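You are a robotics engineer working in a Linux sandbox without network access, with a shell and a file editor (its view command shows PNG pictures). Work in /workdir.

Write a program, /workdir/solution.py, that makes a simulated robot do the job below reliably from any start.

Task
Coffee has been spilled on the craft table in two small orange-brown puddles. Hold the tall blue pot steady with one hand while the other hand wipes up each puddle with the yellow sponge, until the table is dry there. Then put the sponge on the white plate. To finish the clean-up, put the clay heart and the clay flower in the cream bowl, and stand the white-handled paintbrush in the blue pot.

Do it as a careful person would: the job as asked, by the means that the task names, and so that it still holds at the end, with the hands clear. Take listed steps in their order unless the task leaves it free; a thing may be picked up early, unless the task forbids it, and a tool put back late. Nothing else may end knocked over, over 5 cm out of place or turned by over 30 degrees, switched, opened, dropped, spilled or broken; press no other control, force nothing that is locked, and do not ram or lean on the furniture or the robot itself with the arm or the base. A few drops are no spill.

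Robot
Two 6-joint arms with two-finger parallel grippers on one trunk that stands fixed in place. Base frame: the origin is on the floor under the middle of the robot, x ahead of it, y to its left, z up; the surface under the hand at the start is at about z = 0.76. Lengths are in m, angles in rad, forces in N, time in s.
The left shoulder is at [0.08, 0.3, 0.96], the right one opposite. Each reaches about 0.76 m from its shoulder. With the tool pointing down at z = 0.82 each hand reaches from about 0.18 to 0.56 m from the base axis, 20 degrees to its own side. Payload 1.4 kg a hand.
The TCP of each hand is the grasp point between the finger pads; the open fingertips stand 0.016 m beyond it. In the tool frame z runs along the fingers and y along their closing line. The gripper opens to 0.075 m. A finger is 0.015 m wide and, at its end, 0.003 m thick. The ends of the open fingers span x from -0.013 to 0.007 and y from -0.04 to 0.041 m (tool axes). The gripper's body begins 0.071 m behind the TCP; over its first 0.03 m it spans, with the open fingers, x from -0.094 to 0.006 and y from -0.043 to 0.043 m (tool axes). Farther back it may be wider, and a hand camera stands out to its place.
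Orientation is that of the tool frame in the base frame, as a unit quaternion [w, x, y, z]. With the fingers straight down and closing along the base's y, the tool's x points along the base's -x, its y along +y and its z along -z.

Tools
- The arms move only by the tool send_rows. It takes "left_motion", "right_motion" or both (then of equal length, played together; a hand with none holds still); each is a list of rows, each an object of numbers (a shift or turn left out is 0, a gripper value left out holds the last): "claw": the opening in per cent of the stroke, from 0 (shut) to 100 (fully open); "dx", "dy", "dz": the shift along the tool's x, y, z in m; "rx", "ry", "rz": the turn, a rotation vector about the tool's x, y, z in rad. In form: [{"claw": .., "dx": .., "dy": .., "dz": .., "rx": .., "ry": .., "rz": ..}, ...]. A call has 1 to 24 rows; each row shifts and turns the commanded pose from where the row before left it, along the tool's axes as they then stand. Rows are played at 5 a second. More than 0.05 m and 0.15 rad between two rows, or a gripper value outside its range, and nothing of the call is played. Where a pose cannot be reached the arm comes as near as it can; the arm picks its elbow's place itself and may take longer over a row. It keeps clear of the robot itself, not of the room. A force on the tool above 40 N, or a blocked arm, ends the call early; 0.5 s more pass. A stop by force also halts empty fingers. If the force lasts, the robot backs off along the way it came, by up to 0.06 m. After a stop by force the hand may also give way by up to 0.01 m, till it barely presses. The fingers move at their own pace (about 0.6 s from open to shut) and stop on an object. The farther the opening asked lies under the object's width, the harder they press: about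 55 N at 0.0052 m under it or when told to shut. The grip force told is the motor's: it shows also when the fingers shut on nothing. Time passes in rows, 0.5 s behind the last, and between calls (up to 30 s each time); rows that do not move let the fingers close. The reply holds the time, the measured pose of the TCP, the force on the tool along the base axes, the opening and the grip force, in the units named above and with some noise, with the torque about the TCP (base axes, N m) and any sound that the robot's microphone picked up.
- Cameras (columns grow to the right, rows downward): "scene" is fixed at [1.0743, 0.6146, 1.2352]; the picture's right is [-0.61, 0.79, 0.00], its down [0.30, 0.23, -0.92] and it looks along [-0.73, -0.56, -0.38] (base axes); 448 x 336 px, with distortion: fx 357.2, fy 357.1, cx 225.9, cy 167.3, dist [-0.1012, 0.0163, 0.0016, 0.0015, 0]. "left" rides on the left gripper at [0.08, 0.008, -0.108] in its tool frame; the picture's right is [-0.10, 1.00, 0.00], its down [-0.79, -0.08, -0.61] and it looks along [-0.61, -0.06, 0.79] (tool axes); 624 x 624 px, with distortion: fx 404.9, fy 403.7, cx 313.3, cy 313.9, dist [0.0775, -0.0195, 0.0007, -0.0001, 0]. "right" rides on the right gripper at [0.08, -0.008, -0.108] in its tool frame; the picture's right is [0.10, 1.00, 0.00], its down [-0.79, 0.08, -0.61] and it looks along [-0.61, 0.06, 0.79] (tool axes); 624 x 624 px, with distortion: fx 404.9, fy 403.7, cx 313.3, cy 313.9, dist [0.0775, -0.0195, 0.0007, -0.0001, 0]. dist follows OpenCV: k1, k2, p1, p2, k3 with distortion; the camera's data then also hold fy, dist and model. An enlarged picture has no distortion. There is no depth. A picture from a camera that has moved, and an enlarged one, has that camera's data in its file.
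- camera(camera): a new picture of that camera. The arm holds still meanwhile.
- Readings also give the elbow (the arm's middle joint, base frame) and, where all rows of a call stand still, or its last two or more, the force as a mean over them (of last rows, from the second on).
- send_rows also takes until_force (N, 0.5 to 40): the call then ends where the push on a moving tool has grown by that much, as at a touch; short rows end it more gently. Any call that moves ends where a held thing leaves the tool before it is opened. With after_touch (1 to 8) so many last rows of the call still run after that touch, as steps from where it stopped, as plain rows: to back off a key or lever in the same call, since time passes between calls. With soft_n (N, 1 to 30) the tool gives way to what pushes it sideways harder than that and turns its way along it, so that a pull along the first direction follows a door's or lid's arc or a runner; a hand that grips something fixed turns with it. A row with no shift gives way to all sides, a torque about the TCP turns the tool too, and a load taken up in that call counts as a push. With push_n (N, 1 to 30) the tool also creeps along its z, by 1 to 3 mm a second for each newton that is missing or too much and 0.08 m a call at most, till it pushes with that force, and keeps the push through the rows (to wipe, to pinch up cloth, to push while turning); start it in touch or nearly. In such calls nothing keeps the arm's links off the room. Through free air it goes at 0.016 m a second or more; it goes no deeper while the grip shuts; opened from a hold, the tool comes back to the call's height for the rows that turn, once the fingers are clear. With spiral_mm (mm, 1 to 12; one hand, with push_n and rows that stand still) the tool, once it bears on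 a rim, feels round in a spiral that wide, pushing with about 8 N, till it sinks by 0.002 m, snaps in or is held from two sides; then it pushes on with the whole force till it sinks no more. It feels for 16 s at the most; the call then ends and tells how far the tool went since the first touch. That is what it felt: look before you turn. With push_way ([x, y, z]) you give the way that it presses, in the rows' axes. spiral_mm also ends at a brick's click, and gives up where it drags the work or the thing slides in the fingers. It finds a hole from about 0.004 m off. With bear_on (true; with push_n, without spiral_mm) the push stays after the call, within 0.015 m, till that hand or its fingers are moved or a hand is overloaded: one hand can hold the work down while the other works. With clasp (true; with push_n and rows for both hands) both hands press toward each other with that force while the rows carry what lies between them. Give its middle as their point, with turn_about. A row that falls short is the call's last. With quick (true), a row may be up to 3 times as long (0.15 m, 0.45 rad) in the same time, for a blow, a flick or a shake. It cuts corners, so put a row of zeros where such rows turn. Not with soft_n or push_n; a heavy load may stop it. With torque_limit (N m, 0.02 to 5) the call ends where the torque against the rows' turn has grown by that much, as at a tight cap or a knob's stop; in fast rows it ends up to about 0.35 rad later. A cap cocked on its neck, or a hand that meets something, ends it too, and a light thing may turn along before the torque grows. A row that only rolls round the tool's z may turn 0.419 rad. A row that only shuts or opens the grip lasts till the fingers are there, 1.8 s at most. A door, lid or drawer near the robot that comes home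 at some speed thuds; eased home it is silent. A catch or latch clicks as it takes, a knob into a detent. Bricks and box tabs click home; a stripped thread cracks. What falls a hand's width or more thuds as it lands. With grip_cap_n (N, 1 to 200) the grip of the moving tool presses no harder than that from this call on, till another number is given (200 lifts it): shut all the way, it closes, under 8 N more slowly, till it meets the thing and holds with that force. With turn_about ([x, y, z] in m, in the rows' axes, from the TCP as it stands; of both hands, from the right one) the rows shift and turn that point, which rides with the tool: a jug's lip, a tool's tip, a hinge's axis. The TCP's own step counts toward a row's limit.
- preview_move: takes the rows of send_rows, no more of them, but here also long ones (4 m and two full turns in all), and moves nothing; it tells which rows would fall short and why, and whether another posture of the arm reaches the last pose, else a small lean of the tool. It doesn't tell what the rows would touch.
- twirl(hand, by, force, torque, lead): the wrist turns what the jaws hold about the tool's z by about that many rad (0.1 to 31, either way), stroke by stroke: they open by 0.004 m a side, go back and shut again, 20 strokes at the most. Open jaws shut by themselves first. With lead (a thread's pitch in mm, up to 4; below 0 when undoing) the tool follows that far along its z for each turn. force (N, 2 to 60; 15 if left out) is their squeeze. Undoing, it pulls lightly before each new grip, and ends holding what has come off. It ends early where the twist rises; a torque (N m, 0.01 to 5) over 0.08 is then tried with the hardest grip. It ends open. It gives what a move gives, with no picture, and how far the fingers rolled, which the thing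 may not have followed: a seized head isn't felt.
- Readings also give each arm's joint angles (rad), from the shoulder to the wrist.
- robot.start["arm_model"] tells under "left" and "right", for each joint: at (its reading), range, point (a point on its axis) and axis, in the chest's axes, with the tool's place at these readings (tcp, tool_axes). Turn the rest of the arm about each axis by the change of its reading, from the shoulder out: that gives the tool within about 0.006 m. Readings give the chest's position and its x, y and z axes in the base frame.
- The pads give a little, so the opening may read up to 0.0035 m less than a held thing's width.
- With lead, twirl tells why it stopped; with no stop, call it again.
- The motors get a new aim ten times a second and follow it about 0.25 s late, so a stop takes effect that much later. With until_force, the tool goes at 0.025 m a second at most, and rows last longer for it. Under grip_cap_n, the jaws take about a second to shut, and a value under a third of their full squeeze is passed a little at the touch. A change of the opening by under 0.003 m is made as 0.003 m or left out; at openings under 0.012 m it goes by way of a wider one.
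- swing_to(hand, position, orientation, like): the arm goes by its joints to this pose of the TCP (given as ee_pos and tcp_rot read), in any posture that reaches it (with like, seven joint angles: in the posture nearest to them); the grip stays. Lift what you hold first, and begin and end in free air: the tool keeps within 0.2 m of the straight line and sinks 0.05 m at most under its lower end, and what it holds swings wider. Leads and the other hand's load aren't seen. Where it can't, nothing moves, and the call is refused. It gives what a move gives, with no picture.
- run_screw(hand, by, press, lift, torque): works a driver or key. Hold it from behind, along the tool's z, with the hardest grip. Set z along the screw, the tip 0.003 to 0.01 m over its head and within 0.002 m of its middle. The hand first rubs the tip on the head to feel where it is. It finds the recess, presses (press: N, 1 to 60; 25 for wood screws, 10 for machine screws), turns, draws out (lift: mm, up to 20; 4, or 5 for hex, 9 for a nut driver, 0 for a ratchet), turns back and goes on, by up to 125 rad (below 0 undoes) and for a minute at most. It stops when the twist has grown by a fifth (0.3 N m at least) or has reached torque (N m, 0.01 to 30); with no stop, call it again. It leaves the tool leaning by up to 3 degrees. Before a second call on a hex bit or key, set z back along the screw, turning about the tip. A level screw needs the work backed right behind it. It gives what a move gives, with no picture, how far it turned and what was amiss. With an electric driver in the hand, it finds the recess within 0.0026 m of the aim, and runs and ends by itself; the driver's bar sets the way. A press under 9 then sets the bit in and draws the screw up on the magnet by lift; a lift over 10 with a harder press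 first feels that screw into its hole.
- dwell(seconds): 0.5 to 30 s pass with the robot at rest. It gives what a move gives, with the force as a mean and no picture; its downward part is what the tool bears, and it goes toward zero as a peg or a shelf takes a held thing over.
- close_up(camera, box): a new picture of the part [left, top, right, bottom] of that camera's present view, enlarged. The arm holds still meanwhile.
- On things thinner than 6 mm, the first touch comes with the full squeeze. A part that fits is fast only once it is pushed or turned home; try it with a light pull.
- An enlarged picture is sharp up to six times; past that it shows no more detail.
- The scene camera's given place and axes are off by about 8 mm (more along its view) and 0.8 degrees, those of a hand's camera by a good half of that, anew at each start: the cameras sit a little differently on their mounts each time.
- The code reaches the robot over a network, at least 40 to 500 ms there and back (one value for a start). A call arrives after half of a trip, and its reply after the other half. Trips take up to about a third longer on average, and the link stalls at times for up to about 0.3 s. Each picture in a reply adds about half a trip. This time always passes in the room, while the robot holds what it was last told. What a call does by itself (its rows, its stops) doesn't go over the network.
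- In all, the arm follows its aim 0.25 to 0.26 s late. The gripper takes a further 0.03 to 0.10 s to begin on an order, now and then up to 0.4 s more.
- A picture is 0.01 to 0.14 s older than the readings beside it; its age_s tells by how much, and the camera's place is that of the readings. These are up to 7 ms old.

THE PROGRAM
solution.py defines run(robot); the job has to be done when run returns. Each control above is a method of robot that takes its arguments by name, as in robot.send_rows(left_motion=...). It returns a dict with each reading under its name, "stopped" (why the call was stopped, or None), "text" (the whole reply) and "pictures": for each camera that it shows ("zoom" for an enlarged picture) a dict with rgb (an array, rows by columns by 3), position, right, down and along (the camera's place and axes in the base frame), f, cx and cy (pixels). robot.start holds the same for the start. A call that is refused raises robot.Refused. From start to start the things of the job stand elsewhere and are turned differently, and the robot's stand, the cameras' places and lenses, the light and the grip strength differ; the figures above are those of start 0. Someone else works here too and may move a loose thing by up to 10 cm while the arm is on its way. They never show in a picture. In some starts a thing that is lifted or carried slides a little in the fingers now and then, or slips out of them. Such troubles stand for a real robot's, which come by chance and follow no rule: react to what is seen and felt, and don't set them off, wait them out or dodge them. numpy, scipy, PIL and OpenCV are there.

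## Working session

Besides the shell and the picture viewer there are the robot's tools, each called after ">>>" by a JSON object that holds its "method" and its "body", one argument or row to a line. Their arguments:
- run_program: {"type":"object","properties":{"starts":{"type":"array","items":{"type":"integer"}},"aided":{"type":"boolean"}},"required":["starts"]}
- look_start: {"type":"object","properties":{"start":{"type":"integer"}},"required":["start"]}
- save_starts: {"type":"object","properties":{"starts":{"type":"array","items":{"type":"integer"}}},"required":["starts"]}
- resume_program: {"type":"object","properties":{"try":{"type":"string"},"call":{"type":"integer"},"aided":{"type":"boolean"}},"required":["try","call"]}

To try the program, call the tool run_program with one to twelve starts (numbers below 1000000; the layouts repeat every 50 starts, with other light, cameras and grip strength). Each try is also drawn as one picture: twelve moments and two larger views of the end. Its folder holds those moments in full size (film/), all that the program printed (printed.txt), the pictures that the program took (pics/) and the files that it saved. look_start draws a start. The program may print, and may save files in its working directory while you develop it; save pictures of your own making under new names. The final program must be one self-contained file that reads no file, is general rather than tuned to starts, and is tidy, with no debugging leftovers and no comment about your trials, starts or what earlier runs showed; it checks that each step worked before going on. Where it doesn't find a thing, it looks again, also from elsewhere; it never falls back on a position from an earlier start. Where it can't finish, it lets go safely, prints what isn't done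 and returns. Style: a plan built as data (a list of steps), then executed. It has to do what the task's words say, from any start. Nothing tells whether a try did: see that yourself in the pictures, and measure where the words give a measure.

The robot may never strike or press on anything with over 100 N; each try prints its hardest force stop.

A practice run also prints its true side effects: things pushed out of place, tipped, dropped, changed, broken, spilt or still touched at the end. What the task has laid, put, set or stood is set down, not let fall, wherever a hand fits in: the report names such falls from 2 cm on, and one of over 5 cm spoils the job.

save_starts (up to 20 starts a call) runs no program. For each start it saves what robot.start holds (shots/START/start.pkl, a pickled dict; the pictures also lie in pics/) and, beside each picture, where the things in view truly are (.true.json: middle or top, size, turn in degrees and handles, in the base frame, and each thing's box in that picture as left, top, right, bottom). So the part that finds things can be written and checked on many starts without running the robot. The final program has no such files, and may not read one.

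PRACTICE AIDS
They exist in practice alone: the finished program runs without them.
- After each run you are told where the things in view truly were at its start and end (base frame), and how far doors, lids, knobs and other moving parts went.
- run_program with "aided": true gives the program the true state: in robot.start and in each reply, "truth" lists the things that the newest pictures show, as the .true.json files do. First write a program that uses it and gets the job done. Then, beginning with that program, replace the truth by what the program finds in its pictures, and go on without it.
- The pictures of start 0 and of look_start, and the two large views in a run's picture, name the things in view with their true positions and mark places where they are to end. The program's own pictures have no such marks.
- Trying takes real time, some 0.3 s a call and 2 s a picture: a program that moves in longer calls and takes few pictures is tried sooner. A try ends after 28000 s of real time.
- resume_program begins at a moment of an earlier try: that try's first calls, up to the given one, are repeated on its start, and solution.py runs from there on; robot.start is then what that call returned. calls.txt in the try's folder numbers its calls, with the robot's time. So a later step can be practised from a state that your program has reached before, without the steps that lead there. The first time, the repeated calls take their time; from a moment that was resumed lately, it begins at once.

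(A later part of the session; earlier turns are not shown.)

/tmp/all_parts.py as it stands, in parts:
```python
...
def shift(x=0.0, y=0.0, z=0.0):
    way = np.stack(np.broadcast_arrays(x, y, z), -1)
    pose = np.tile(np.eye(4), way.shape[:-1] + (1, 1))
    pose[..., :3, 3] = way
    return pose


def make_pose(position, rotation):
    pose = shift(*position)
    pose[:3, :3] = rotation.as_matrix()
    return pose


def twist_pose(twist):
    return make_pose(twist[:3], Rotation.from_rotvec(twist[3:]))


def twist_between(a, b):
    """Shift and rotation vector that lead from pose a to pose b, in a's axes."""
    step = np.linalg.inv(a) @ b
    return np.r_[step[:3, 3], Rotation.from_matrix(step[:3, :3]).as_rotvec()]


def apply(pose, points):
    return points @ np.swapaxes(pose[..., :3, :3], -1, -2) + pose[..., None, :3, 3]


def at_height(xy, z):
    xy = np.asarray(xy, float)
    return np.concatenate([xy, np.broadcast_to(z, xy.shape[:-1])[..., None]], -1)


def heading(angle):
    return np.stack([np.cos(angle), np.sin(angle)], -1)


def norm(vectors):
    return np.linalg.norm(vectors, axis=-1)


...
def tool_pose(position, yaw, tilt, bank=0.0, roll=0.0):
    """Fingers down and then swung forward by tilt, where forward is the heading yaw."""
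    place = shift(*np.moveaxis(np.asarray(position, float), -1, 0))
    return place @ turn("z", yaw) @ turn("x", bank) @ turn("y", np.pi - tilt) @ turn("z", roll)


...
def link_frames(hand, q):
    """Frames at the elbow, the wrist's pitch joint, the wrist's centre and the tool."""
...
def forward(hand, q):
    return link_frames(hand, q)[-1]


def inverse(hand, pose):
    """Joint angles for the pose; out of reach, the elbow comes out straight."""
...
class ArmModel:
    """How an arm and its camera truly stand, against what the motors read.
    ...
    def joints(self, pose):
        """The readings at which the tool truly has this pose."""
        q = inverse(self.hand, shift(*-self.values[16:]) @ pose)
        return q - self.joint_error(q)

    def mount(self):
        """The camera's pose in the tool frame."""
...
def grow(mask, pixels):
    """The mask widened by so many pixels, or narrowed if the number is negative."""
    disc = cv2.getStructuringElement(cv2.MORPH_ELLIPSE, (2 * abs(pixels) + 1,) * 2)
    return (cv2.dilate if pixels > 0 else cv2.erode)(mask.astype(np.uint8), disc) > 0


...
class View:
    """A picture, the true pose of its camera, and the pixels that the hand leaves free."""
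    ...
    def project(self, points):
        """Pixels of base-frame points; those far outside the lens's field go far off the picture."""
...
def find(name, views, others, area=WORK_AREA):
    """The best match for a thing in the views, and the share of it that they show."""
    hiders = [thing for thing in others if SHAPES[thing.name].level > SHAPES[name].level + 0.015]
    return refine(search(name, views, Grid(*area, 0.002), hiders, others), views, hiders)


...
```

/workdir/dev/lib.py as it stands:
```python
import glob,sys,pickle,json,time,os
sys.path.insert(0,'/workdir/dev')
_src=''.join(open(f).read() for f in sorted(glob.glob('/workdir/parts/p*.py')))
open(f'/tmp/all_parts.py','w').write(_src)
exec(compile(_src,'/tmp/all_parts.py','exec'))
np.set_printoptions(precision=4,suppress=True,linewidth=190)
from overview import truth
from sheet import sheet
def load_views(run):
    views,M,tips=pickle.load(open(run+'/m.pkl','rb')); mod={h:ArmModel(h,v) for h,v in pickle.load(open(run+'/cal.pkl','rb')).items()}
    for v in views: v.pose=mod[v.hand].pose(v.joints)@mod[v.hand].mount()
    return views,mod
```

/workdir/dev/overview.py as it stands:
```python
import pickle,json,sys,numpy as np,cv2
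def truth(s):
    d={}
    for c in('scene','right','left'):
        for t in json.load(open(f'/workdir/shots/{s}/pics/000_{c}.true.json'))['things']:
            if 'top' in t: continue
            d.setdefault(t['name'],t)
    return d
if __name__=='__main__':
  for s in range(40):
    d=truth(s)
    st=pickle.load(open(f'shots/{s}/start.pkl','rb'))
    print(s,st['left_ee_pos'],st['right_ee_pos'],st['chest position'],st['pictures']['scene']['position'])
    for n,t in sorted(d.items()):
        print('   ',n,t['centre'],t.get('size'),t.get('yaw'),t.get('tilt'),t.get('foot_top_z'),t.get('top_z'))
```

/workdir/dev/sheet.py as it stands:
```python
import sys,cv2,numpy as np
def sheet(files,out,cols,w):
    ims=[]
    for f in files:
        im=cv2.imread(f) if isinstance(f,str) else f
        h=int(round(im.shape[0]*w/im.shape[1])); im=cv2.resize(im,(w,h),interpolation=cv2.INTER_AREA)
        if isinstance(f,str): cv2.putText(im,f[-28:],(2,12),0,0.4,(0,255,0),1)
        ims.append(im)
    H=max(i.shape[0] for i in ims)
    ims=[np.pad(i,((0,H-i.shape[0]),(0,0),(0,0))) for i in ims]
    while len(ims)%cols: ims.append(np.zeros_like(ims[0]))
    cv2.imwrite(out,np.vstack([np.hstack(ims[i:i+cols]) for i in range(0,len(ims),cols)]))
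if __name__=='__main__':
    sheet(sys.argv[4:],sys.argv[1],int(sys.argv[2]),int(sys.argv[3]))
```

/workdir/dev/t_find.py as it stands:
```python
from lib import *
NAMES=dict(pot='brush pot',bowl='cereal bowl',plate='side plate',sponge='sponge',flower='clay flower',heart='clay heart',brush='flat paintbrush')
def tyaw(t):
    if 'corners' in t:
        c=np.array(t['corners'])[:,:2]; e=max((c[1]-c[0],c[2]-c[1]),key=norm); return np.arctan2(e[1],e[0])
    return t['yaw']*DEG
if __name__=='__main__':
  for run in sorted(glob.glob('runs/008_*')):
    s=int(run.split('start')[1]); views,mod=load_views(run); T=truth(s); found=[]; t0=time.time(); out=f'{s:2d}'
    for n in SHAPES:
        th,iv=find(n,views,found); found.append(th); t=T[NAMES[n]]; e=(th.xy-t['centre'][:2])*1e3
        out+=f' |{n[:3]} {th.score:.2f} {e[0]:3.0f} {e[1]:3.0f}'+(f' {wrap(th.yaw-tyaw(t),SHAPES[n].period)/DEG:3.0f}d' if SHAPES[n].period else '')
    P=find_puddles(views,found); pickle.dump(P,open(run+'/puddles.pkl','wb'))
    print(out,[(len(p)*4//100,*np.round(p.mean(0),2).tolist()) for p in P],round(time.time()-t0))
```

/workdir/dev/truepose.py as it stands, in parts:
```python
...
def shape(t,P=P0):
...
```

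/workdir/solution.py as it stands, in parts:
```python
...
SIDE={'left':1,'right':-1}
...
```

```bash
cd /workdir
cat > dev/t_stiff.py <<'E'
from lib import *
E=[];Tq=[]
for run in glob.glob('runs/005_*')+glob.glob('runs/004_*'):
    for t,r,c in pickle.load(open(run+'/log.pkl','rb')):
        if t!='move': continue
        h='right'; P=make_pose(r[h+'_ee_pos'],Rotation.from_quat(r[h+'_tcp_rot'],scalar_first=True)); q=inverse(h,P); qc=inverse(h,make_pose(c[h][0],Rotation.from_matrix(c[h][1])))
        J=np.array([twist_between(P,forward(h,q+1e-5*e))/1e-5 for e in np.eye(6)])
        Tq.append(J@np.r_[P[:3,:3].T@r[h+'_wrist_force'],P[:3,:3].T@r[h+'_ft_torque']]); E.append(q-qc)
E=np.array(E);Tq=np.array(Tq)
for j in range(6): print(j,'k',np.polyfit(E[:,j],Tq[:,j],1),1/np.polyfit(Tq[:,j],E[:,j],1)[0],'corr',np.corrcoef(E[:,j],Tq[:,j])[0,1].round(2),np.percentile(E[:,j],[2,25,50,75,98]),np.percentile(Tq[:,j],[2,98]))
E
python3 dev/t_stiff.py
```

```text
0 k [28.1649 -0.0218] 226.6209446561436 corr 0.35 [-0.0063 -0.0024  0.0011  0.0047  0.0081] [-0.6355  0.6595]
1 k [-37.8517   0.2181] -97.72846991207822 corr -0.62 [-0.0161 -0.0095  0.0001  0.0112  0.0177] [-0.7553  1.5323]
2 k [117.8372   0.1187] 267.4426345648865 corr 0.66 [-0.0165 -0.0077 -0.0006  0.0092  0.017 ] [-2.2884  3.2147]
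3 k [-40.0145   0.1183] -853.0444662719226 corr -0.22 [-0.0123 -0.0052 -0.0003  0.0049  0.0133] [-1.6306  2.4426]
4 k [ 1.2971 -0.0005] 381.19660984284724 corr 0.06 [-0.0092 -0.004   0.0023  0.0053  0.0099] [-0.2869  0.2386]
5 k [3.9426 0.0149] 86.67340040385155 corr 0.21 [-0.0099 -0.0047 -0.0001  0.0048  0.0096] [-0.1911  0.289 ]
```

```bash
cd /workdir; cat > parts/p4_room.py <<'E'
# ----------------------------------------------------------------------- clearance
# The robot and what it holds are balls (x, y, z, radius); things are upright cylinders.

FULL_OPENING = 0.075
FINGER_SLICES = ((0.0143, -0.008, 0.0034), (0.005, -0.015, 0.005), (-0.005, -0.024, 0.007),
                 (-0.017, -0.035, 0.011), (-0.03, -0.05, 0.016), (-0.044, -0.072, 0.022),
                 (-0.058, -0.094, 0.025))                        # z, far edge in x, thickness
HOLLOWS = {"pot": ((0, 0.004), (0.029, 0.004), (0.031, 0.095)),    # inner walls as (radius, height)
           "bowl": ((0, 0.011), (0.03, 0.011), (0.051, 0.024), (0.064, 0.044), (0.071, 0.068)),
           "plate": ((0, 0.009), (0.06, 0.009), (0.1, 0.02))}


def hand_balls(hand, opening):
    """The hand in the tool frame: fingers, slide, motors, and the camera on its stalk."""
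    balls = [(x, side * (opening + thick) / 2, z, thick / 2)
             for side in (-1, 1) for z, edge, thick in FINGER_SLICES
             for x in np.linspace(edge + thick / 2, 0.0065 - thick / 2, 2 + int(-edge / 0.02))]
    balls += [(x, y, -0.08, 0.014) for x in np.linspace(-0.082, -0.006, 4) for y in (-0.032, 0, 0.032)]
    balls += [(-0.044, 0, z, 0.032) for z in (-0.11, -0.145, -0.18)]
    balls += [(x, 0.005 * SIDE[hand], -0.12, 0.008) for x in (0, 0.02, 0.04, 0.06)]
    return np.array(balls + [(0.086, 0.008 * SIDE[hand], -0.116, 0.019)])


def place_balls(pose, balls):
    centres = apply(pose, balls[:, :3])
    return at_height(centres, balls[:, 3])


def arm_balls(hand, pose, balls):
    """The given balls of the tool frame, with those of wrist and forearm, in the base frame."""
    elbow, pitch, wrist, _ = link_frames(hand, inverse(hand, pose))
    return np.concatenate([place_balls(pose, balls),
                           place_balls(wrist, np.array([[0, 0, 0.06, 0.044]])),
                           place_balls(pitch, np.array([[0, 0, 0, 0.048]])),
                           place_balls(elbow, np.array([[x, 0, 0.06, 0.04] for x in (0.06, 0.12, 0.18)]))], -2)


def gap_to_things(balls, things):
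    """Least distance from the balls to the things; leading axes of balls are kept."""
    gap = np.full(balls.shape[:-2], 1.0)
    up = balls[..., 2] - TABLE
    for thing in things:
        for x, y, radius, height in thing.solids:
            out = np.hypot(balls[..., 0] - x, balls[..., 1] - y)
            beside, above = out - radius, up - height
            away = np.where((beside > 0) & (above > 0), np.hypot(beside, above), np.maximum(beside, above))
            wall = np.array(HOLLOWS.get(thing.name, ()))
            if len(wall):
                runs = np.diff(wall, axis=0) / norm(np.diff(wall, axis=0))[:, None]
                within = [(up - z) * dr - (out - r) * dz for (r, z), (dr, dz) in zip(wall, runs)]
                away = np.maximum(away, np.min(within, 0))
            gap = np.minimum(gap, (away - balls[..., 3]).min(-1))
    return gap


def gap_to_table(balls):
    return (balls[..., 2] - balls[..., 3]).min(-1) - TABLE


def gap_to_balls(balls, others):
    return np.min([(norm(balls[..., :3] - ball[:3]) - balls[..., 3]).min(-1) - ball[3] for ball in others], 0)


def line(start, end, step=0.015):
    """Poses from just after start to end, on a straight line and turning evenly."""
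    twist = twist_between(start, end)
    count = max(1, int(np.ceil(max(norm(twist[:3]), 0.15 * norm(twist[3:])) / step)))
    return np.array([start @ twist_pose(twist * k / count) for k in range(1, count + 1)])


def joint_line(start, end, step):
    count = max(1, int(np.ceil(norm((end - start) * (2, 2, 1.5, 1, 1, 1)) / step)))
    return np.linspace(start, end, count + 1)[1:]


E
cat > parts/p5_arm.py <<'E'
# ---------------------------------------------------------------------------- arms

class Trouble(Exception):
    """A step did not go as planned."""


class Arm:
    """One arm, moved and read in the corrected base frame."""
    LAG = np.array([0.015, 0.03, 0.03, 0.03, 0.02, 0.02])      # most that free joints trail their aim

    def __init__(self, robot, hand):
        self.robot, self.hand, self.model = robot, hand, ArmModel(hand)
        self.read(robot.start)
        self.aim = self.joints

    def read(self, reply):
        w, x, y, z = reply[f"{self.hand}_tcp_rot"]
        self.joints = inverse(self.hand, make_pose(reply[f"{self.hand}_ee_pos"], Rotation.from_quat([x, y, z, w])))
        self.opening = reply[f"{self.hand}_grip_width"]
        self.force = np.array(reply[f"{self.hand}_wrist_force"])

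    @property
    def pose(self):
        return self.model.pose(self.joints)

    def send(self, rows, **options):
        reply = self.robot.send_rows(**{f"{self.hand}_motion": rows}, **options)
        self.read(reply)
        return reply

    def drive(self, path, **options):
        """Play a path of joint readings; returns why it was stopped, or None."""
        while len(path):
            part, path = path[:24], path[24:]
            poses = forward(self.hand, np.array([self.aim, *part]))
            rows = [dict(zip(("dx", "dy", "dz", "rx", "ry", "rz"), twist_between(a, b).tolist()))
                    for a, b in zip(poses, poses[1:])]
            reply = self.send(rows, **options)
            if reply["stopped"] or "out of reach" in reply["text"]:
                self.aim = self.joints
                return reply["stopped"] or "out of reach"
            self.aim = part[-1]
        return None

    def follow(self, poses, **options):
        stopped = self.drive(self.model.joints(np.array(poses)), **options)
        if stopped:
            raise Trouble(f"the {self.hand} arm was stopped: {stopped}")

    def settle(self, pose, tolerance=0.0012):
        """Push the aim on until the soft joints have really brought the tool to the pose."""
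        for _ in range(3):
            miss = twist_between(self.pose, pose)
            if norm(miss[:3]) < tolerance:
                return
            target = self.model.joints(pose)
            self.drive([np.clip(self.aim + target - self.joints, target - self.LAG, target + self.LAG)] * 2)

    def grip(self, opening, force=200):
        self.send([{"claw": float(np.clip(100 * opening / FULL_OPENING, 0, 100))}, {"dx": 0}], grip_cap_n=force)

    def locate(self, view, load=()):
        """Give a view its true pose, and mask what the hand and its load hide in it."""
        tool = self.model.pose(view.joints)
        view.pose = tool @ self.model.mount()
        parts = [np.array(list(product((-0.094, 0.008), (-0.07, 0.07), (-0.062, -0.09))))]
        parts += [np.array([(x, side * y, z) for z, edge, thick in FINGER_SLICES + ((0.016, -0.008, 0.003),)
                            for x in (edge, 0.0065) for y in (self.opening / 2, self.opening / 2 + thick)])
                  for side in (-1, 1)]
        hidden = np.zeros_like(view.free)
        for part in parts + list(load):
            pixels = np.clip(view.project(apply(tool, part)), -9000, 9000).astype(np.int32)
            cv2.fillConvexPoly(hidden, cv2.convexHull(pixels), 1)
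        view.free = (~grow(hidden, round(0.008 * view.focal[0]))).astype(np.uint8)
        return view

    def picture(self):
        return View(self.robot.camera(camera=self.hand)["pictures"][self.hand], self.hand)


E
cat > dev/rec.py <<'E'


# ---- dev wrapper
import pickle as _pickle, time as _time
class _Rec:
    def __init__(s, r):
        s._r=r; s.start=r.start; s.Refused=r.Refused; s.log=[('start',{},r.start)]; s.truth={}; s._t(r.start); s.n=0
    def _t(s, rep):
        for t in rep.get('truth') or []:
            if isinstance(t,dict) and 'centre' in t: s.truth[t['name']]=t
    def __getattr__(s, name):
        def call(**kw):
            rep=getattr(s._r,name)(**kw); s.log.append((name,kw,rep)); s._t(rep); s.n+=1
            if name=='send_rows':
                h='left' if 'left_motion' in kw else 'right'
                ex=[(k,v) for k,v in rep.items() if not k.startswith(('left_','right_','chest','truth','pictures','text','time','stopped')) and 'allow' not in k]
                print(f"  #{s.n} {rep['time']} {h[0]} n={len(kw[h+'_motion'])}",rep[h+'_ee_pos'],'F',rep[h+'_wrist_force'],'w',rep[h+'_grip_width'],rep[h+'_finger_force'],{k:v for k,v in kw.items() if 'motion' not in k} or '',rep['stopped'] or '',ex or '')
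            return rep
        return call
_run=run
def run(robot):
    np.set_printoptions(precision=4,suppress=True,linewidth=190)
    r=_Rec(robot)
    try: _run(r)
    finally:
        _pickle.dump(r.log,open('log.pkl','wb')); print('cpu',_time.process_time())
E
cat > dev/e6.py <<'E'
def run(robot):
    arm=Arm(robot,'right'); arm.model=ArmModel('right',np.array(CAL['right']))
    def zoom(p,half):
        v=View(robot.start['pictures']['scene']); u=v.project(np.array(p)); k=half*v.focal[0]/norm(p-v.pose[:3,3]); robot.close_up(camera='scene',box=[int(u[0]-k),int(u[1]-k),int(u[0]+k),int(u[1]+k)])
    def go(T): arm.drive(joint_line(arm.aim,arm.model.joints(T),.12))
    xy=np.array(robot.truth['clay flower']['centre'][:2])
    az=np.arctan2(*(xy-SHOULDER['right'][:2])[::-1]); tilt=33*DEG
    go(tool_pose([*(xy-.08*heading(az)),.94],az,tilt))
    for force,hz in((6,.017),(15,.017),(50,.017)):
        go(tool_pose([*(xy-.01*heading(az)),.87],az,tilt))
        v=arm.locate(arm.picture()); th,iv=find('flower',[v],[],(xy-.12,xy+.12)); print(th,iv,robot.truth['clay flower']); xy=th.xy
        c=apply(th.pose,np.array([[-.002,-.005,0]]))[0]
        G=tool_pose(c,az,tilt)@shift(z=-.008); G=shift(z=hz-gap_to_table(place_balls(G,hand_balls('right',.07))))@G
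        arm.follow(line(arm.pose,G)); arm.settle(G); arm.grip(0,force); zoom(c+[0,0,.03],.06); print(robot.truth['clay flower'])
        print(arm.drive(arm.model.joints(line(G,shift(z=.04)@G,.005)))); zoom(c+[0,0,.03],.06); print(robot.truth['clay flower'])
        arm.read(robot.dwell(seconds=15)); print(arm.opening); arm.picture(); print(robot.truth['clay flower'])
        arm.drive(arm.model.joints(line(arm.pose,G,.005))); arm.grip(.075)
    go(tool_pose([*(xy-.01*heading(az)),.89],az,tilt))
    # table touch
    for p,tl in(((.56,-.22),33),((.36,-.1),0)):
        az=np.arctan2(p[1]+.3,p[0]-.06); go(tool_pose([*p,.92],az,tl*DEG)); arm.grip(.01)
        G=tool_pose([*p,.8],az,tl*DEG); G=shift(z=-gap_to_table(place_balls(G,hand_balls('right',.01))))@G
        arm.follow(line(arm.pose,shift(z=.012)@G))
        for z in np.arange(.008,-.025,-.004):
            arm.follow([shift(z=z)@G]*2); print('cmd',round(z,3),'tip',round(gap_to_table(place_balls(arm.pose,hand_balls('right',.01)))*1e3,1),arm.joints-arm.aim)
        go(tool_pose([*p,.92],az,tl*DEG))
E
cat > dev/mk.sh <<'E'
# usage: mk.sh experiment start
cd /workdir; (cat parts/p[1-5]*.py; python3 -c "
import pickle;print('CAL=',{h:v.tolist() for h,v in pickle.load(open('runs/008_start$2/cal.pkl','rb')).items()})"; cat dev/$1.py dev/rec.py) > solution.py
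E
sh dev/mk.sh e6 0
```

```text
(no output)
```

>>> {"method": "run_program", "body": {
  "starts": [0],
  "aided": true
}}

```text
start 0: the program ran to its end; ended at 144 s after 70 calls; force stops 0; side effects: none; picture: runs/009_start0/film.png
truly, at the start (base frame, m): brush pot middle [0.402, -0.208, 0.808], turned 84.0 degrees; sponge middle [0.461, 0.083, 0.776]; side plate middle [0.417, 0.313, 0.77], turned 26.0 degrees; clay heart middle [0.59, -0.275, 0.766], turned 180.0 degrees; cereal bowl middle [0.439, -0.463, 0.794], turned -68.0 degrees; clay flower middle [0.556, -0.115, 0.777], turned -118.0 degrees; flat paintbrush middle [0.397, -0.325, 0.764], turned 177.0 degrees; brush pot top [0.402, -0.208, 0.764], turned 84.0 degrees
truly, at the end (base frame, m): brush pot middle [0.402, -0.208, 0.808], turned 84.0 degrees; sponge middle [0.461, 0.083, 0.776]; side plate middle [0.417, 0.313, 0.77], turned 26.0 degrees; clay heart middle [0.59, -0.275, 0.766], turned 180.0 degrees; cereal bowl middle [0.439, -0.463, 0.794], turned -68.0 degrees; clay flower middle [0.556, -0.115, 0.777], turned -118.0 degrees; flat paintbrush middle [0.397, -0.325, 0.764], turned 177.0 degrees; brush pot top [0.402, -0.208, 0.764], turned 84.0 degrees; water pot middle [0.743, -0.016, 0.8], turned 180.0 degrees
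truly, parts that move: raw sienna bottle flip lid turns from 0 (shut) to 150 (open) degrees: 0 at the start, 0 to 0 on the way, 0 at the end
 -0.003  -0.0067]
  #52 118.1 r n=2 [0.5661, -0.2154, 0.7833] F [0.7, -1.6, 1.9] w 0.01 0.1   
cmd -0.008 tip -0.3 [-0.001  -0.0132 -0.009   0.0101 -0.0029 -0.0073]
  #53 119.2 r n=2 [0.5661, -0.2155, 0.7828] F [-1.5, -0.6, 5.6] w 0.01 0.0   
cmd -0.012 tip -0.8 [-0.0012 -0.0218 -0.0101  0.0199 -0.0031 -0.0075]
  #54 120.3 r n=2 [0.5662, -0.215, 0.7828] F [-1.4, -0.6, 7.1] w 0.01 0.0   
cmd -0.016 tip -0.8 [-0.0002 -0.0312 -0.0125  0.0316 -0.0024 -0.0066]
  #55 121.4 r n=2 [0.5662, -0.2153, 0.7824] F [-3.2, -0.7, 7.8] w 0.01 0.0   
cmd -0.02 tip -1.2 [-0.0008 -0.0404 -0.0131  0.0414 -0.0028 -0.0072]
  #56 122.5 r n=2 [0.5661, -0.2155, 0.782] F [-7.7, -1.6, 10.3] w 0.01 0.0   
cmd -0.024 tip -1.6 [-0.0012 -0.05   -0.0129  0.0509 -0.0031 -0.0075]
  #57 124.8 r n=8 [0.5597, -0.2166, 0.917] F [-3.1, 0.4, -3.3] w 0.01 0.1   
  #58 127.5 r n=10 [0.3549, -0.0902, 0.9124] F [-2.5, -2.3, -3.0] w 0.01 0.0   
  #59 128.6 r n=2 [0.355, -0.0901, 0.9126] F [0.2, -0.5, -2.3] w 0.01 0.1 {'grip_cap_n': 200}  
  #60 131.1 r n=9 [0.36, -0.0875, 0.7898] F [3.4, 2.5, -0.2] w 0.01 0.0   
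  #61 132.2 r n=2 [0.3593, -0.0878, 0.7864] F [-0.6, 0.7, 1.2] w 0.01 0.1   
cmd 0.008 tip 14.4 [-0.0023 -0.0145 -0.0065  0.0149 -0.0065 -0.0013]
  #62 133.3 r n=2 [0.3601, -0.0871, 0.7831] F [-0.5, 0.2, 1.7] w 0.01 0.0   
cmd 0.004 tip 11.0 [-0.0017 -0.0146 -0.0099  0.0166 -0.0058 -0.0008]
  #63 134.4 r n=2 [0.3601, -0.0871, 0.7785] F [-0.5, 0.6, 1.7] w 0.01 0.0   
cmd 0.0 tip 6.5 [-0.0017 -0.0137 -0.0087  0.0145 -0.0058 -0.0008]
  #64 135.6 r n=2 [0.3604, -0.0869, 0.7757] F [0.0, 0.4, 3.0] w 0.01 0.0   
cmd -0.004 tip 3.6 [-0.0017 -0.0157 -0.0111  0.0188 -0.0058 -0.0008]
  #65 136.7 r n=2 [0.3604, -0.0869, 0.7754] F [-0.9, 0.2, 4.8] w 0.0104 0.2   
cmd -0.008 tip 3.3 [-0.0017 -0.0243 -0.0135  0.0299 -0.0058 -0.0008]
  #66 137.8 r n=2 [0.3605, -0.0869, 0.7749] F [0.8, 0.7, 7.2] w 0.0104 0.1   
cmd -0.012 tip 2.8 [-0.0018 -0.0324 -0.016   0.0404 -0.0058 -0.0009]
  #67 138.9 r n=2 [0.3606, -0.087, 0.7745] F [-2.6, -0.8, 10.1] w 0.0104 0.5   
cmd -0.016 tip 2.4 [-0.0022 -0.041  -0.018   0.051  -0.0058 -0.0013]
  #68 140.0 r n=2 [0.3604, -0.0867, 0.7745] F [-3.4, -0.8, 10.8] w 0.0104 0.6   
cmd -0.02 tip 2.4 [-0.0013 -0.0507 -0.0199  0.0627 -0.0058 -0.0004]
  #69 141.1 r n=2 [0.3604, -0.0868, 0.7742] F [-2.2, -0.9, 12.3] w 0.0104 0.5   
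cmd -0.024 tip 2.1 [-0.0015 -0.06   -0.0211  0.0732 -0.0058 -0.0006]
  #70 143.4 r n=8 [0.3564, -0.0908, 0.9111] F [-0.1, -0.8, -3.9] w 0.01 0.0   
cpu 1.66814184
```

```bash
cd /workdir && head -70 runs/009_start0/printed.txt && ls runs/009_start0/pics && cat dev/e6.py
```

```text
  #1 2.6 r n=10 [0.4809, -0.1376, 0.9526] F [-4.1, -2.2, 0.4] w 0.0751 0.0   
  #2 4.8 r n=7 [0.544, -0.113, 0.8804] F [-7.2, -2.2, 1.0] w 0.0751 0.1   
Thing(name='flower', xy=array([ 0.552 , -0.1178]), yaw=np.float64(4.239596452504566), score=np.float64(0.8033082096692922)) 0.9837091 {'name': 'clay flower', 'centre': [0.556, -0.115, 0.777], 'size': [0.073, 0.082, 0.035], 'yaw': -118.0, 'tilt': 0, 'foot_top_z': [0.76, 0.795]}
  #4 7.3 r n=6 [0.5481, -0.1082, 0.8191] F [4.8, 2.8, 6.7] w 0.0751 0.1   
  #5 8.5 r n=2 [0.548, -0.1086, 0.8174] F [0.3, 1.2, 15.5] w 0.0751 0.1   
  #6 9.6 r n=2 [0.5476, -0.1075, 0.8188] F [-0.2, -0.5, 14.7] w 0.0751 0.0   
  #7 10.7 r n=2 [0.5476, -0.1073, 0.8188] F [-3.1, -0.9, 14.6] w 0.0751 0.1   
  #8 16.4 r n=2 [0.5478, -0.1068, 0.8192] F [-1.6, -1.5, 14.9] w 0.0 9.9 {'grip_cap_n': 6}  
{'name': 'clay flower', 'centre': [0.556, -0.115, 0.777], 'size': [0.073, 0.082, 0.035], 'yaw': -118.0, 'tilt': 0, 'foot_top_z': [0.76, 0.795]}
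  #10 19.2 r n=9 [0.5419, -0.1098, 0.8309] F [-0.5, 0.4, -2.5] w 0.0 10.5   
None
{'name': 'clay flower', 'centre': [0.556, -0.115, 0.777], 'size': [0.073, 0.082, 0.035], 'yaw': -118.0, 'tilt': 0, 'foot_top_z': [0.76, 0.795]}
0.0
{'name': 'clay flower', 'centre': [0.556, -0.115, 0.777], 'size': [0.073, 0.082, 0.035], 'yaw': -118.0, 'tilt': 0, 'foot_top_z': [0.76, 0.795]}
  #14 37.5 r n=7 [0.5471, -0.1079, 0.8185] F [1.8, 0.9, 7.8] w 0.0 10.7   
  #15 39.0 r n=2 [0.547, -0.1079, 0.8184] F [3.3, 1.0, 8.0] w 0.0747 0.1 {'grip_cap_n': 200}  
  #16 40.5 r n=4 [0.5406, -0.1118, 0.8711] F [4.3, 2.2, -1.4] w 0.0747 0.0   
Thing(name='flower', xy=array([ 0.554 , -0.1198]), yaw=np.float64(4.2301130455268785), score=np.float64(0.7781593107653915)) 0.9995031 {'name': 'clay flower', 'centre': [0.556, -0.115, 0.777], 'size': [0.073, 0.082, 0.035], 'yaw': -118.0, 'tilt': 0, 'foot_top_z': [0.76, 0.795]}
  #18 42.8 r n=5 [0.5485, -0.1083, 0.8184] F [-5.7, -2.0, 7.7] w 0.0747 0.1   
  #19 43.9 r n=2 [0.5488, -0.1095, 0.8165] F [-3.5, 0.2, 13.8] w 0.0747 0.1   
  #20 44.9 r n=2 [0.5491, -0.1095, 0.817] F [3.1, 3.1, 15.5] w 0.0747 0.1   
  #21 46.0 r n=2 [0.549, -0.1095, 0.817] F [2.6, 1.4, 15.9] w 0.0747 0.0   
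  #22 51.7 r n=2 [0.549, -0.1095, 0.817] F [0.2, 0.8, 15.8] w 0.0 0.0 {'grip_cap_n': 15}  
{'name': 'clay flower', 'centre': [0.556, -0.115, 0.777], 'size': [0.073, 0.082, 0.035], 'yaw': -118.0, 'tilt': 0, 'foot_top_z': [0.76, 0.795]}
  #24 54.3 r n=8 [0.5443, -0.1107, 0.8309] F [2.6, 0.6, -3.6] w 0.0 0.1   
None
{'name': 'clay flower', 'centre': [0.556, -0.115, 0.777], 'size': [0.073, 0.082, 0.035], 'yaw': -118.0, 'tilt': 0, 'foot_top_z': [0.76, 0.795]}
0.0
{'name': 'clay flower', 'centre': [0.556, -0.115, 0.777], 'size': [0.073, 0.082, 0.035], 'yaw': -118.0, 'tilt': 0, 'foot_top_z': [0.76, 0.795]}
  #28 72.7 r n=7 [0.5489, -0.1088, 0.8182] F [1.9, 2.0, 7.7] w 0.0 0.0   
  #29 74.2 r n=2 [0.5491, -0.1091, 0.8185] F [0.9, 1.5, 7.9] w 0.0751 0.1 {'grip_cap_n': 200}  
  #30 75.7 r n=4 [0.5437, -0.1153, 0.8702] F [-1.3, -0.1, -2.9] w 0.0751 0.0   
Thing(name='flower', xy=array([ 0.5536, -0.1198]), yaw=np.float64(4.2301130455268785), score=np.float64(0.7797734677833003)) 0.9983264 {'name': 'clay flower', 'centre': [0.556, -0.115, 0.777], 'size': [0.073, 0.082, 0.035], 'yaw': -118.0, 'tilt': 0, 'foot_top_z': [0.76, 0.795]}
  #32 77.9 r n=5 [0.5496, -0.1097, 0.819] F [-0.9, -1.3, 7.3] w 0.0751 0.1   
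  #33 79.0 r n=2 [0.5496, -0.1102, 0.8181] F [-1.3, 0.6, 14.8] w 0.0751 0.1   
  #34 80.2 r n=2 [0.5499, -0.1107, 0.8183] F [3.1, 1.4, 14.8] w 0.0751 0.0   
  #35 81.2 r n=2 [0.5496, -0.1099, 0.8182] F [-1.4, -1.0, 15.4] w 0.0751 0.0   
  #36 82.8 r n=2 [0.5498, -0.1102, 0.8184] F [1.2, 0.8, 14.6] w 0.0 33.3 {'grip_cap_n': 50}  
{'name': 'clay flower', 'centre': [0.556, -0.115, 0.777], 'size': [0.073, 0.082, 0.035], 'yaw': -118.0, 'tilt': 0, 'foot_top_z': [0.76, 0.795]}
  #38 85.5 r n=9 [0.5442, -0.111, 0.8303] F [-0.4, -1.2, -2.9] w 0.0 33.4   
None
{'name': 'clay flower', 'centre': [0.556, -0.115, 0.777], 'size': [0.073, 0.082, 0.035], 'yaw': -118.0, 'tilt': 0, 'foot_top_z': [0.76, 0.795]}
0.0
{'name': 'clay flower', 'centre': [0.556, -0.115, 0.777], 'size': [0.073, 0.082, 0.035], 'yaw': -118.0, 'tilt': 0, 'foot_top_z': [0.76, 0.795]}
  #42 103.9 r n=7 [0.5504, -0.1095, 0.8179] F [2.8, 1.2, 8.2] w 0.0 33.3   
  #43 105.4 r n=2 [0.5505, -0.1097, 0.8183] F [2.9, 1.8, 8.1] w 0.0751 0.1 {'grip_cap_n': 200}  
  #44 107.1 r n=5 [0.5414, -0.1155, 0.8878] F [-0.7, 1.1, -3.2] w 0.0751 0.0   
  #45 108.6 r n=4 [0.5603, -0.2138, 0.9193] F [0.7, -0.3, -2.4] w 0.0751 0.0   
  #46 110.1 r n=2 [0.5601, -0.2146, 0.9206] F [2.0, 0.5, -0.4] w 0.01 0.1 {'grip_cap_n': 200}  
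  #47 112.6 r n=9 [0.568, -0.2151, 0.8057] F [-1.0, -0.2, 3.1] w 0.01 0.0   
  #48 113.7 r n=2 [0.5681, -0.2146, 0.8025] F [0.7, 0.3, 2.6] w 0.01 0.2   
cmd 0.008 tip 18.8 [ 0.0003 -0.0145 -0.018   0.0142 -0.001  -0.0047]
  #49 114.8 r n=2 [0.5676, -0.215, 0.7968] F [0.0, 0.3, 1.7] w 0.01 0.0   
cmd 0.004 tip 13.1 [-0.0005 -0.0123 -0.0152  0.011  -0.0023 -0.0072]
  #50 115.9 r n=2 [0.5669, -0.2153, 0.792] F [0.4, -0.5, 1.2] w 0.01 0.0   
cmd 0.0 tip 8.4 [-0.0003 -0.0114 -0.0156  0.0151  0.0001 -0.0055]
  #51 117.0 r n=2 [0.5667, -0.216, 0.7884] F [-1.5, -0.6, 3.2] w 0.01 0.1   
cmd -0.004 tip 4.8 [-0.0025 -0.0148 -0.0098  0.01   -0.003  -0.0067]
  #52 118.1 r n=2 [0.5661, -0.2154, 0.7833] F [0.7, -1.6, 1.9] w 0.01 0.1   
cmd -0.008 tip -0.3 [-0.001  -0.0132 -0.009   0.0101 -0.0029 -0.0073]
  #53 119.2 r n=2 [0.5661, -0.2155, 0.7828] F [-1.5, -0.6, 5.6] w 0.01 0.0   
cmd -0.012 tip -0.8 [-0.0012 -0.0218 -0.0101  0.0199 -0.0031 -0.0075]
  #54 120.3 r n=2 [0.5662, -0.215, 0.7828] F [-1.4, -0.6, 7.1] w 0.01 0.0   
cmd -0.016 tip -0.8 [-0.0002 -0.0312 -0.0125  0.0316 -0.0024 -0.0066]
  #55 121.4 r n=2 [0.5662, -0.2153, 0.7824] F [-3.2, -0.7, 7.8] w 0.01 0.0   
cmd -0.02 tip -1.2 [-0.0008 -0.0404 -0.0131  0.0414 -0.0028 -0.0072]
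  #56 122.5 r n=2 [0.5661, -0.2155, 0.782] F [-7.7, -1.6, 10.3] w 0.01 0.0   
cmd -0.024 tip -1.6 [-0.0012 -0.05   -0.0129  0.0509 -0.0031 -0.0075]
  #57 124.8 r n=8 [0.5597, -0.2166, 0.917] F [-3.1, 0.4, -3.3] w 0.01 0.1   
  #58 127.5 r n=10 [0.3549, -0.0902, 0.9124] F [-2.5, -2.3, -3.0] w 0.01 0.0   
000_left.json
000_left.png
000_right.json
000_right.png
000_scene.json
000_scene.png
003_right.json
003_right.png
011_zoom.json
011_zoom.png
013_zoom.json
013_zoom.png
016_right.json
016_right.png
021_right.json
021_right.png
029_zoom.json
029_zoom.png
031_zoom.json
031_zoom.png
034_right.json
034_right.png
039_right.json
039_right.png
046_zoom.json
046_zoom.png
048_zoom.json
048_zoom.png
051_right.json
051_right.png
def run(robot):
    arm=Arm(robot,'right'); arm.model=ArmModel('right',np.array(CAL['right']))
    def zoom(p,half):
        v=View(robot.start['pictures']['scene']); u=v.project(np.array(p)); k=half*v.focal[0]/norm(p-v.pose[:3,3]); robot.close_up(camera='scene',box=[int(u[0]-k),int(u[1]-k),int(u[0]+k),int(u[1]+k)])
    def go(T): arm.drive(joint_line(arm.aim,arm.model.joints(T),.12))
    xy=np.array(robot.truth['clay flower']['centre'][:2])
    az=np.arctan2(*(xy-SHOULDER['right'][:2])[::-1]); tilt=33*DEG
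    go(tool_pose([*(xy-.08*heading(az)),.94],az,tilt))
    for force,hz in((6,.017),(15,.017),(50,.017)):
        go(tool_pose([*(xy-.01*heading(az)),.87],az,tilt))
        v=arm.locate(arm.picture()); th,iv=find('flower',[v],[],(xy-.12,xy+.12)); print(th,iv,robot.truth['clay flower']); xy=th.xy
        c=apply(th.pose,np.array([[-.002,-.005,0]]))[0]
        G=tool_pose(c,az,tilt)@shift(z=-.008); G=shift(z=hz-gap_to_table(place_balls(G,hand_balls('right',.07))))@G
        arm.follow(line(arm.pose,G)); arm.settle(G); arm.grip(0,force); zoom(c+[0,0,.03],.06); print(robot.truth['clay flower'])
        print(arm.drive(arm.model.joints(line(G,shift(z=.04)@G,.005)))); zoom(c+[0,0,.03],.06); print(robot.truth['clay flower'])
        arm.read(robot.dwell(seconds=15)); print(arm.opening); arm.picture(); print(robot.truth['clay flower'])
        arm.drive(arm.model.joints(line(arm.pose,G,.005))); arm.grip(.075)
    go(tool_pose([*(xy-.01*heading(az)),.89],az,tilt))
    # table touch
    for p,tl in(((.56,-.22),33),((.36,-.1),0)):
        az=np.arctan2(p[1]+.3,p[0]-.06); go(tool_pose([*p,.92],az,tl*DEG)); arm.grip(.01)
        G=tool_pose([*p,.8],az,tl*DEG); G=shift(z=-gap_to_table(place_balls(G,hand_balls('right',.01))))@G
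        arm.follow(line(arm.pose,shift(z=.012)@G))
        for z in np.arange(.008,-.025,-.004):
            arm.follow([shift(z=z)@G]*2); print('cmd',round(z,3),'tip',round(gap_to_table(place_balls(arm.pose,hand_balls('right',.01)))*1e3,1),arm.joints-arm.aim)
        go(tool_pose([*p,.92],az,tl*DEG))
```

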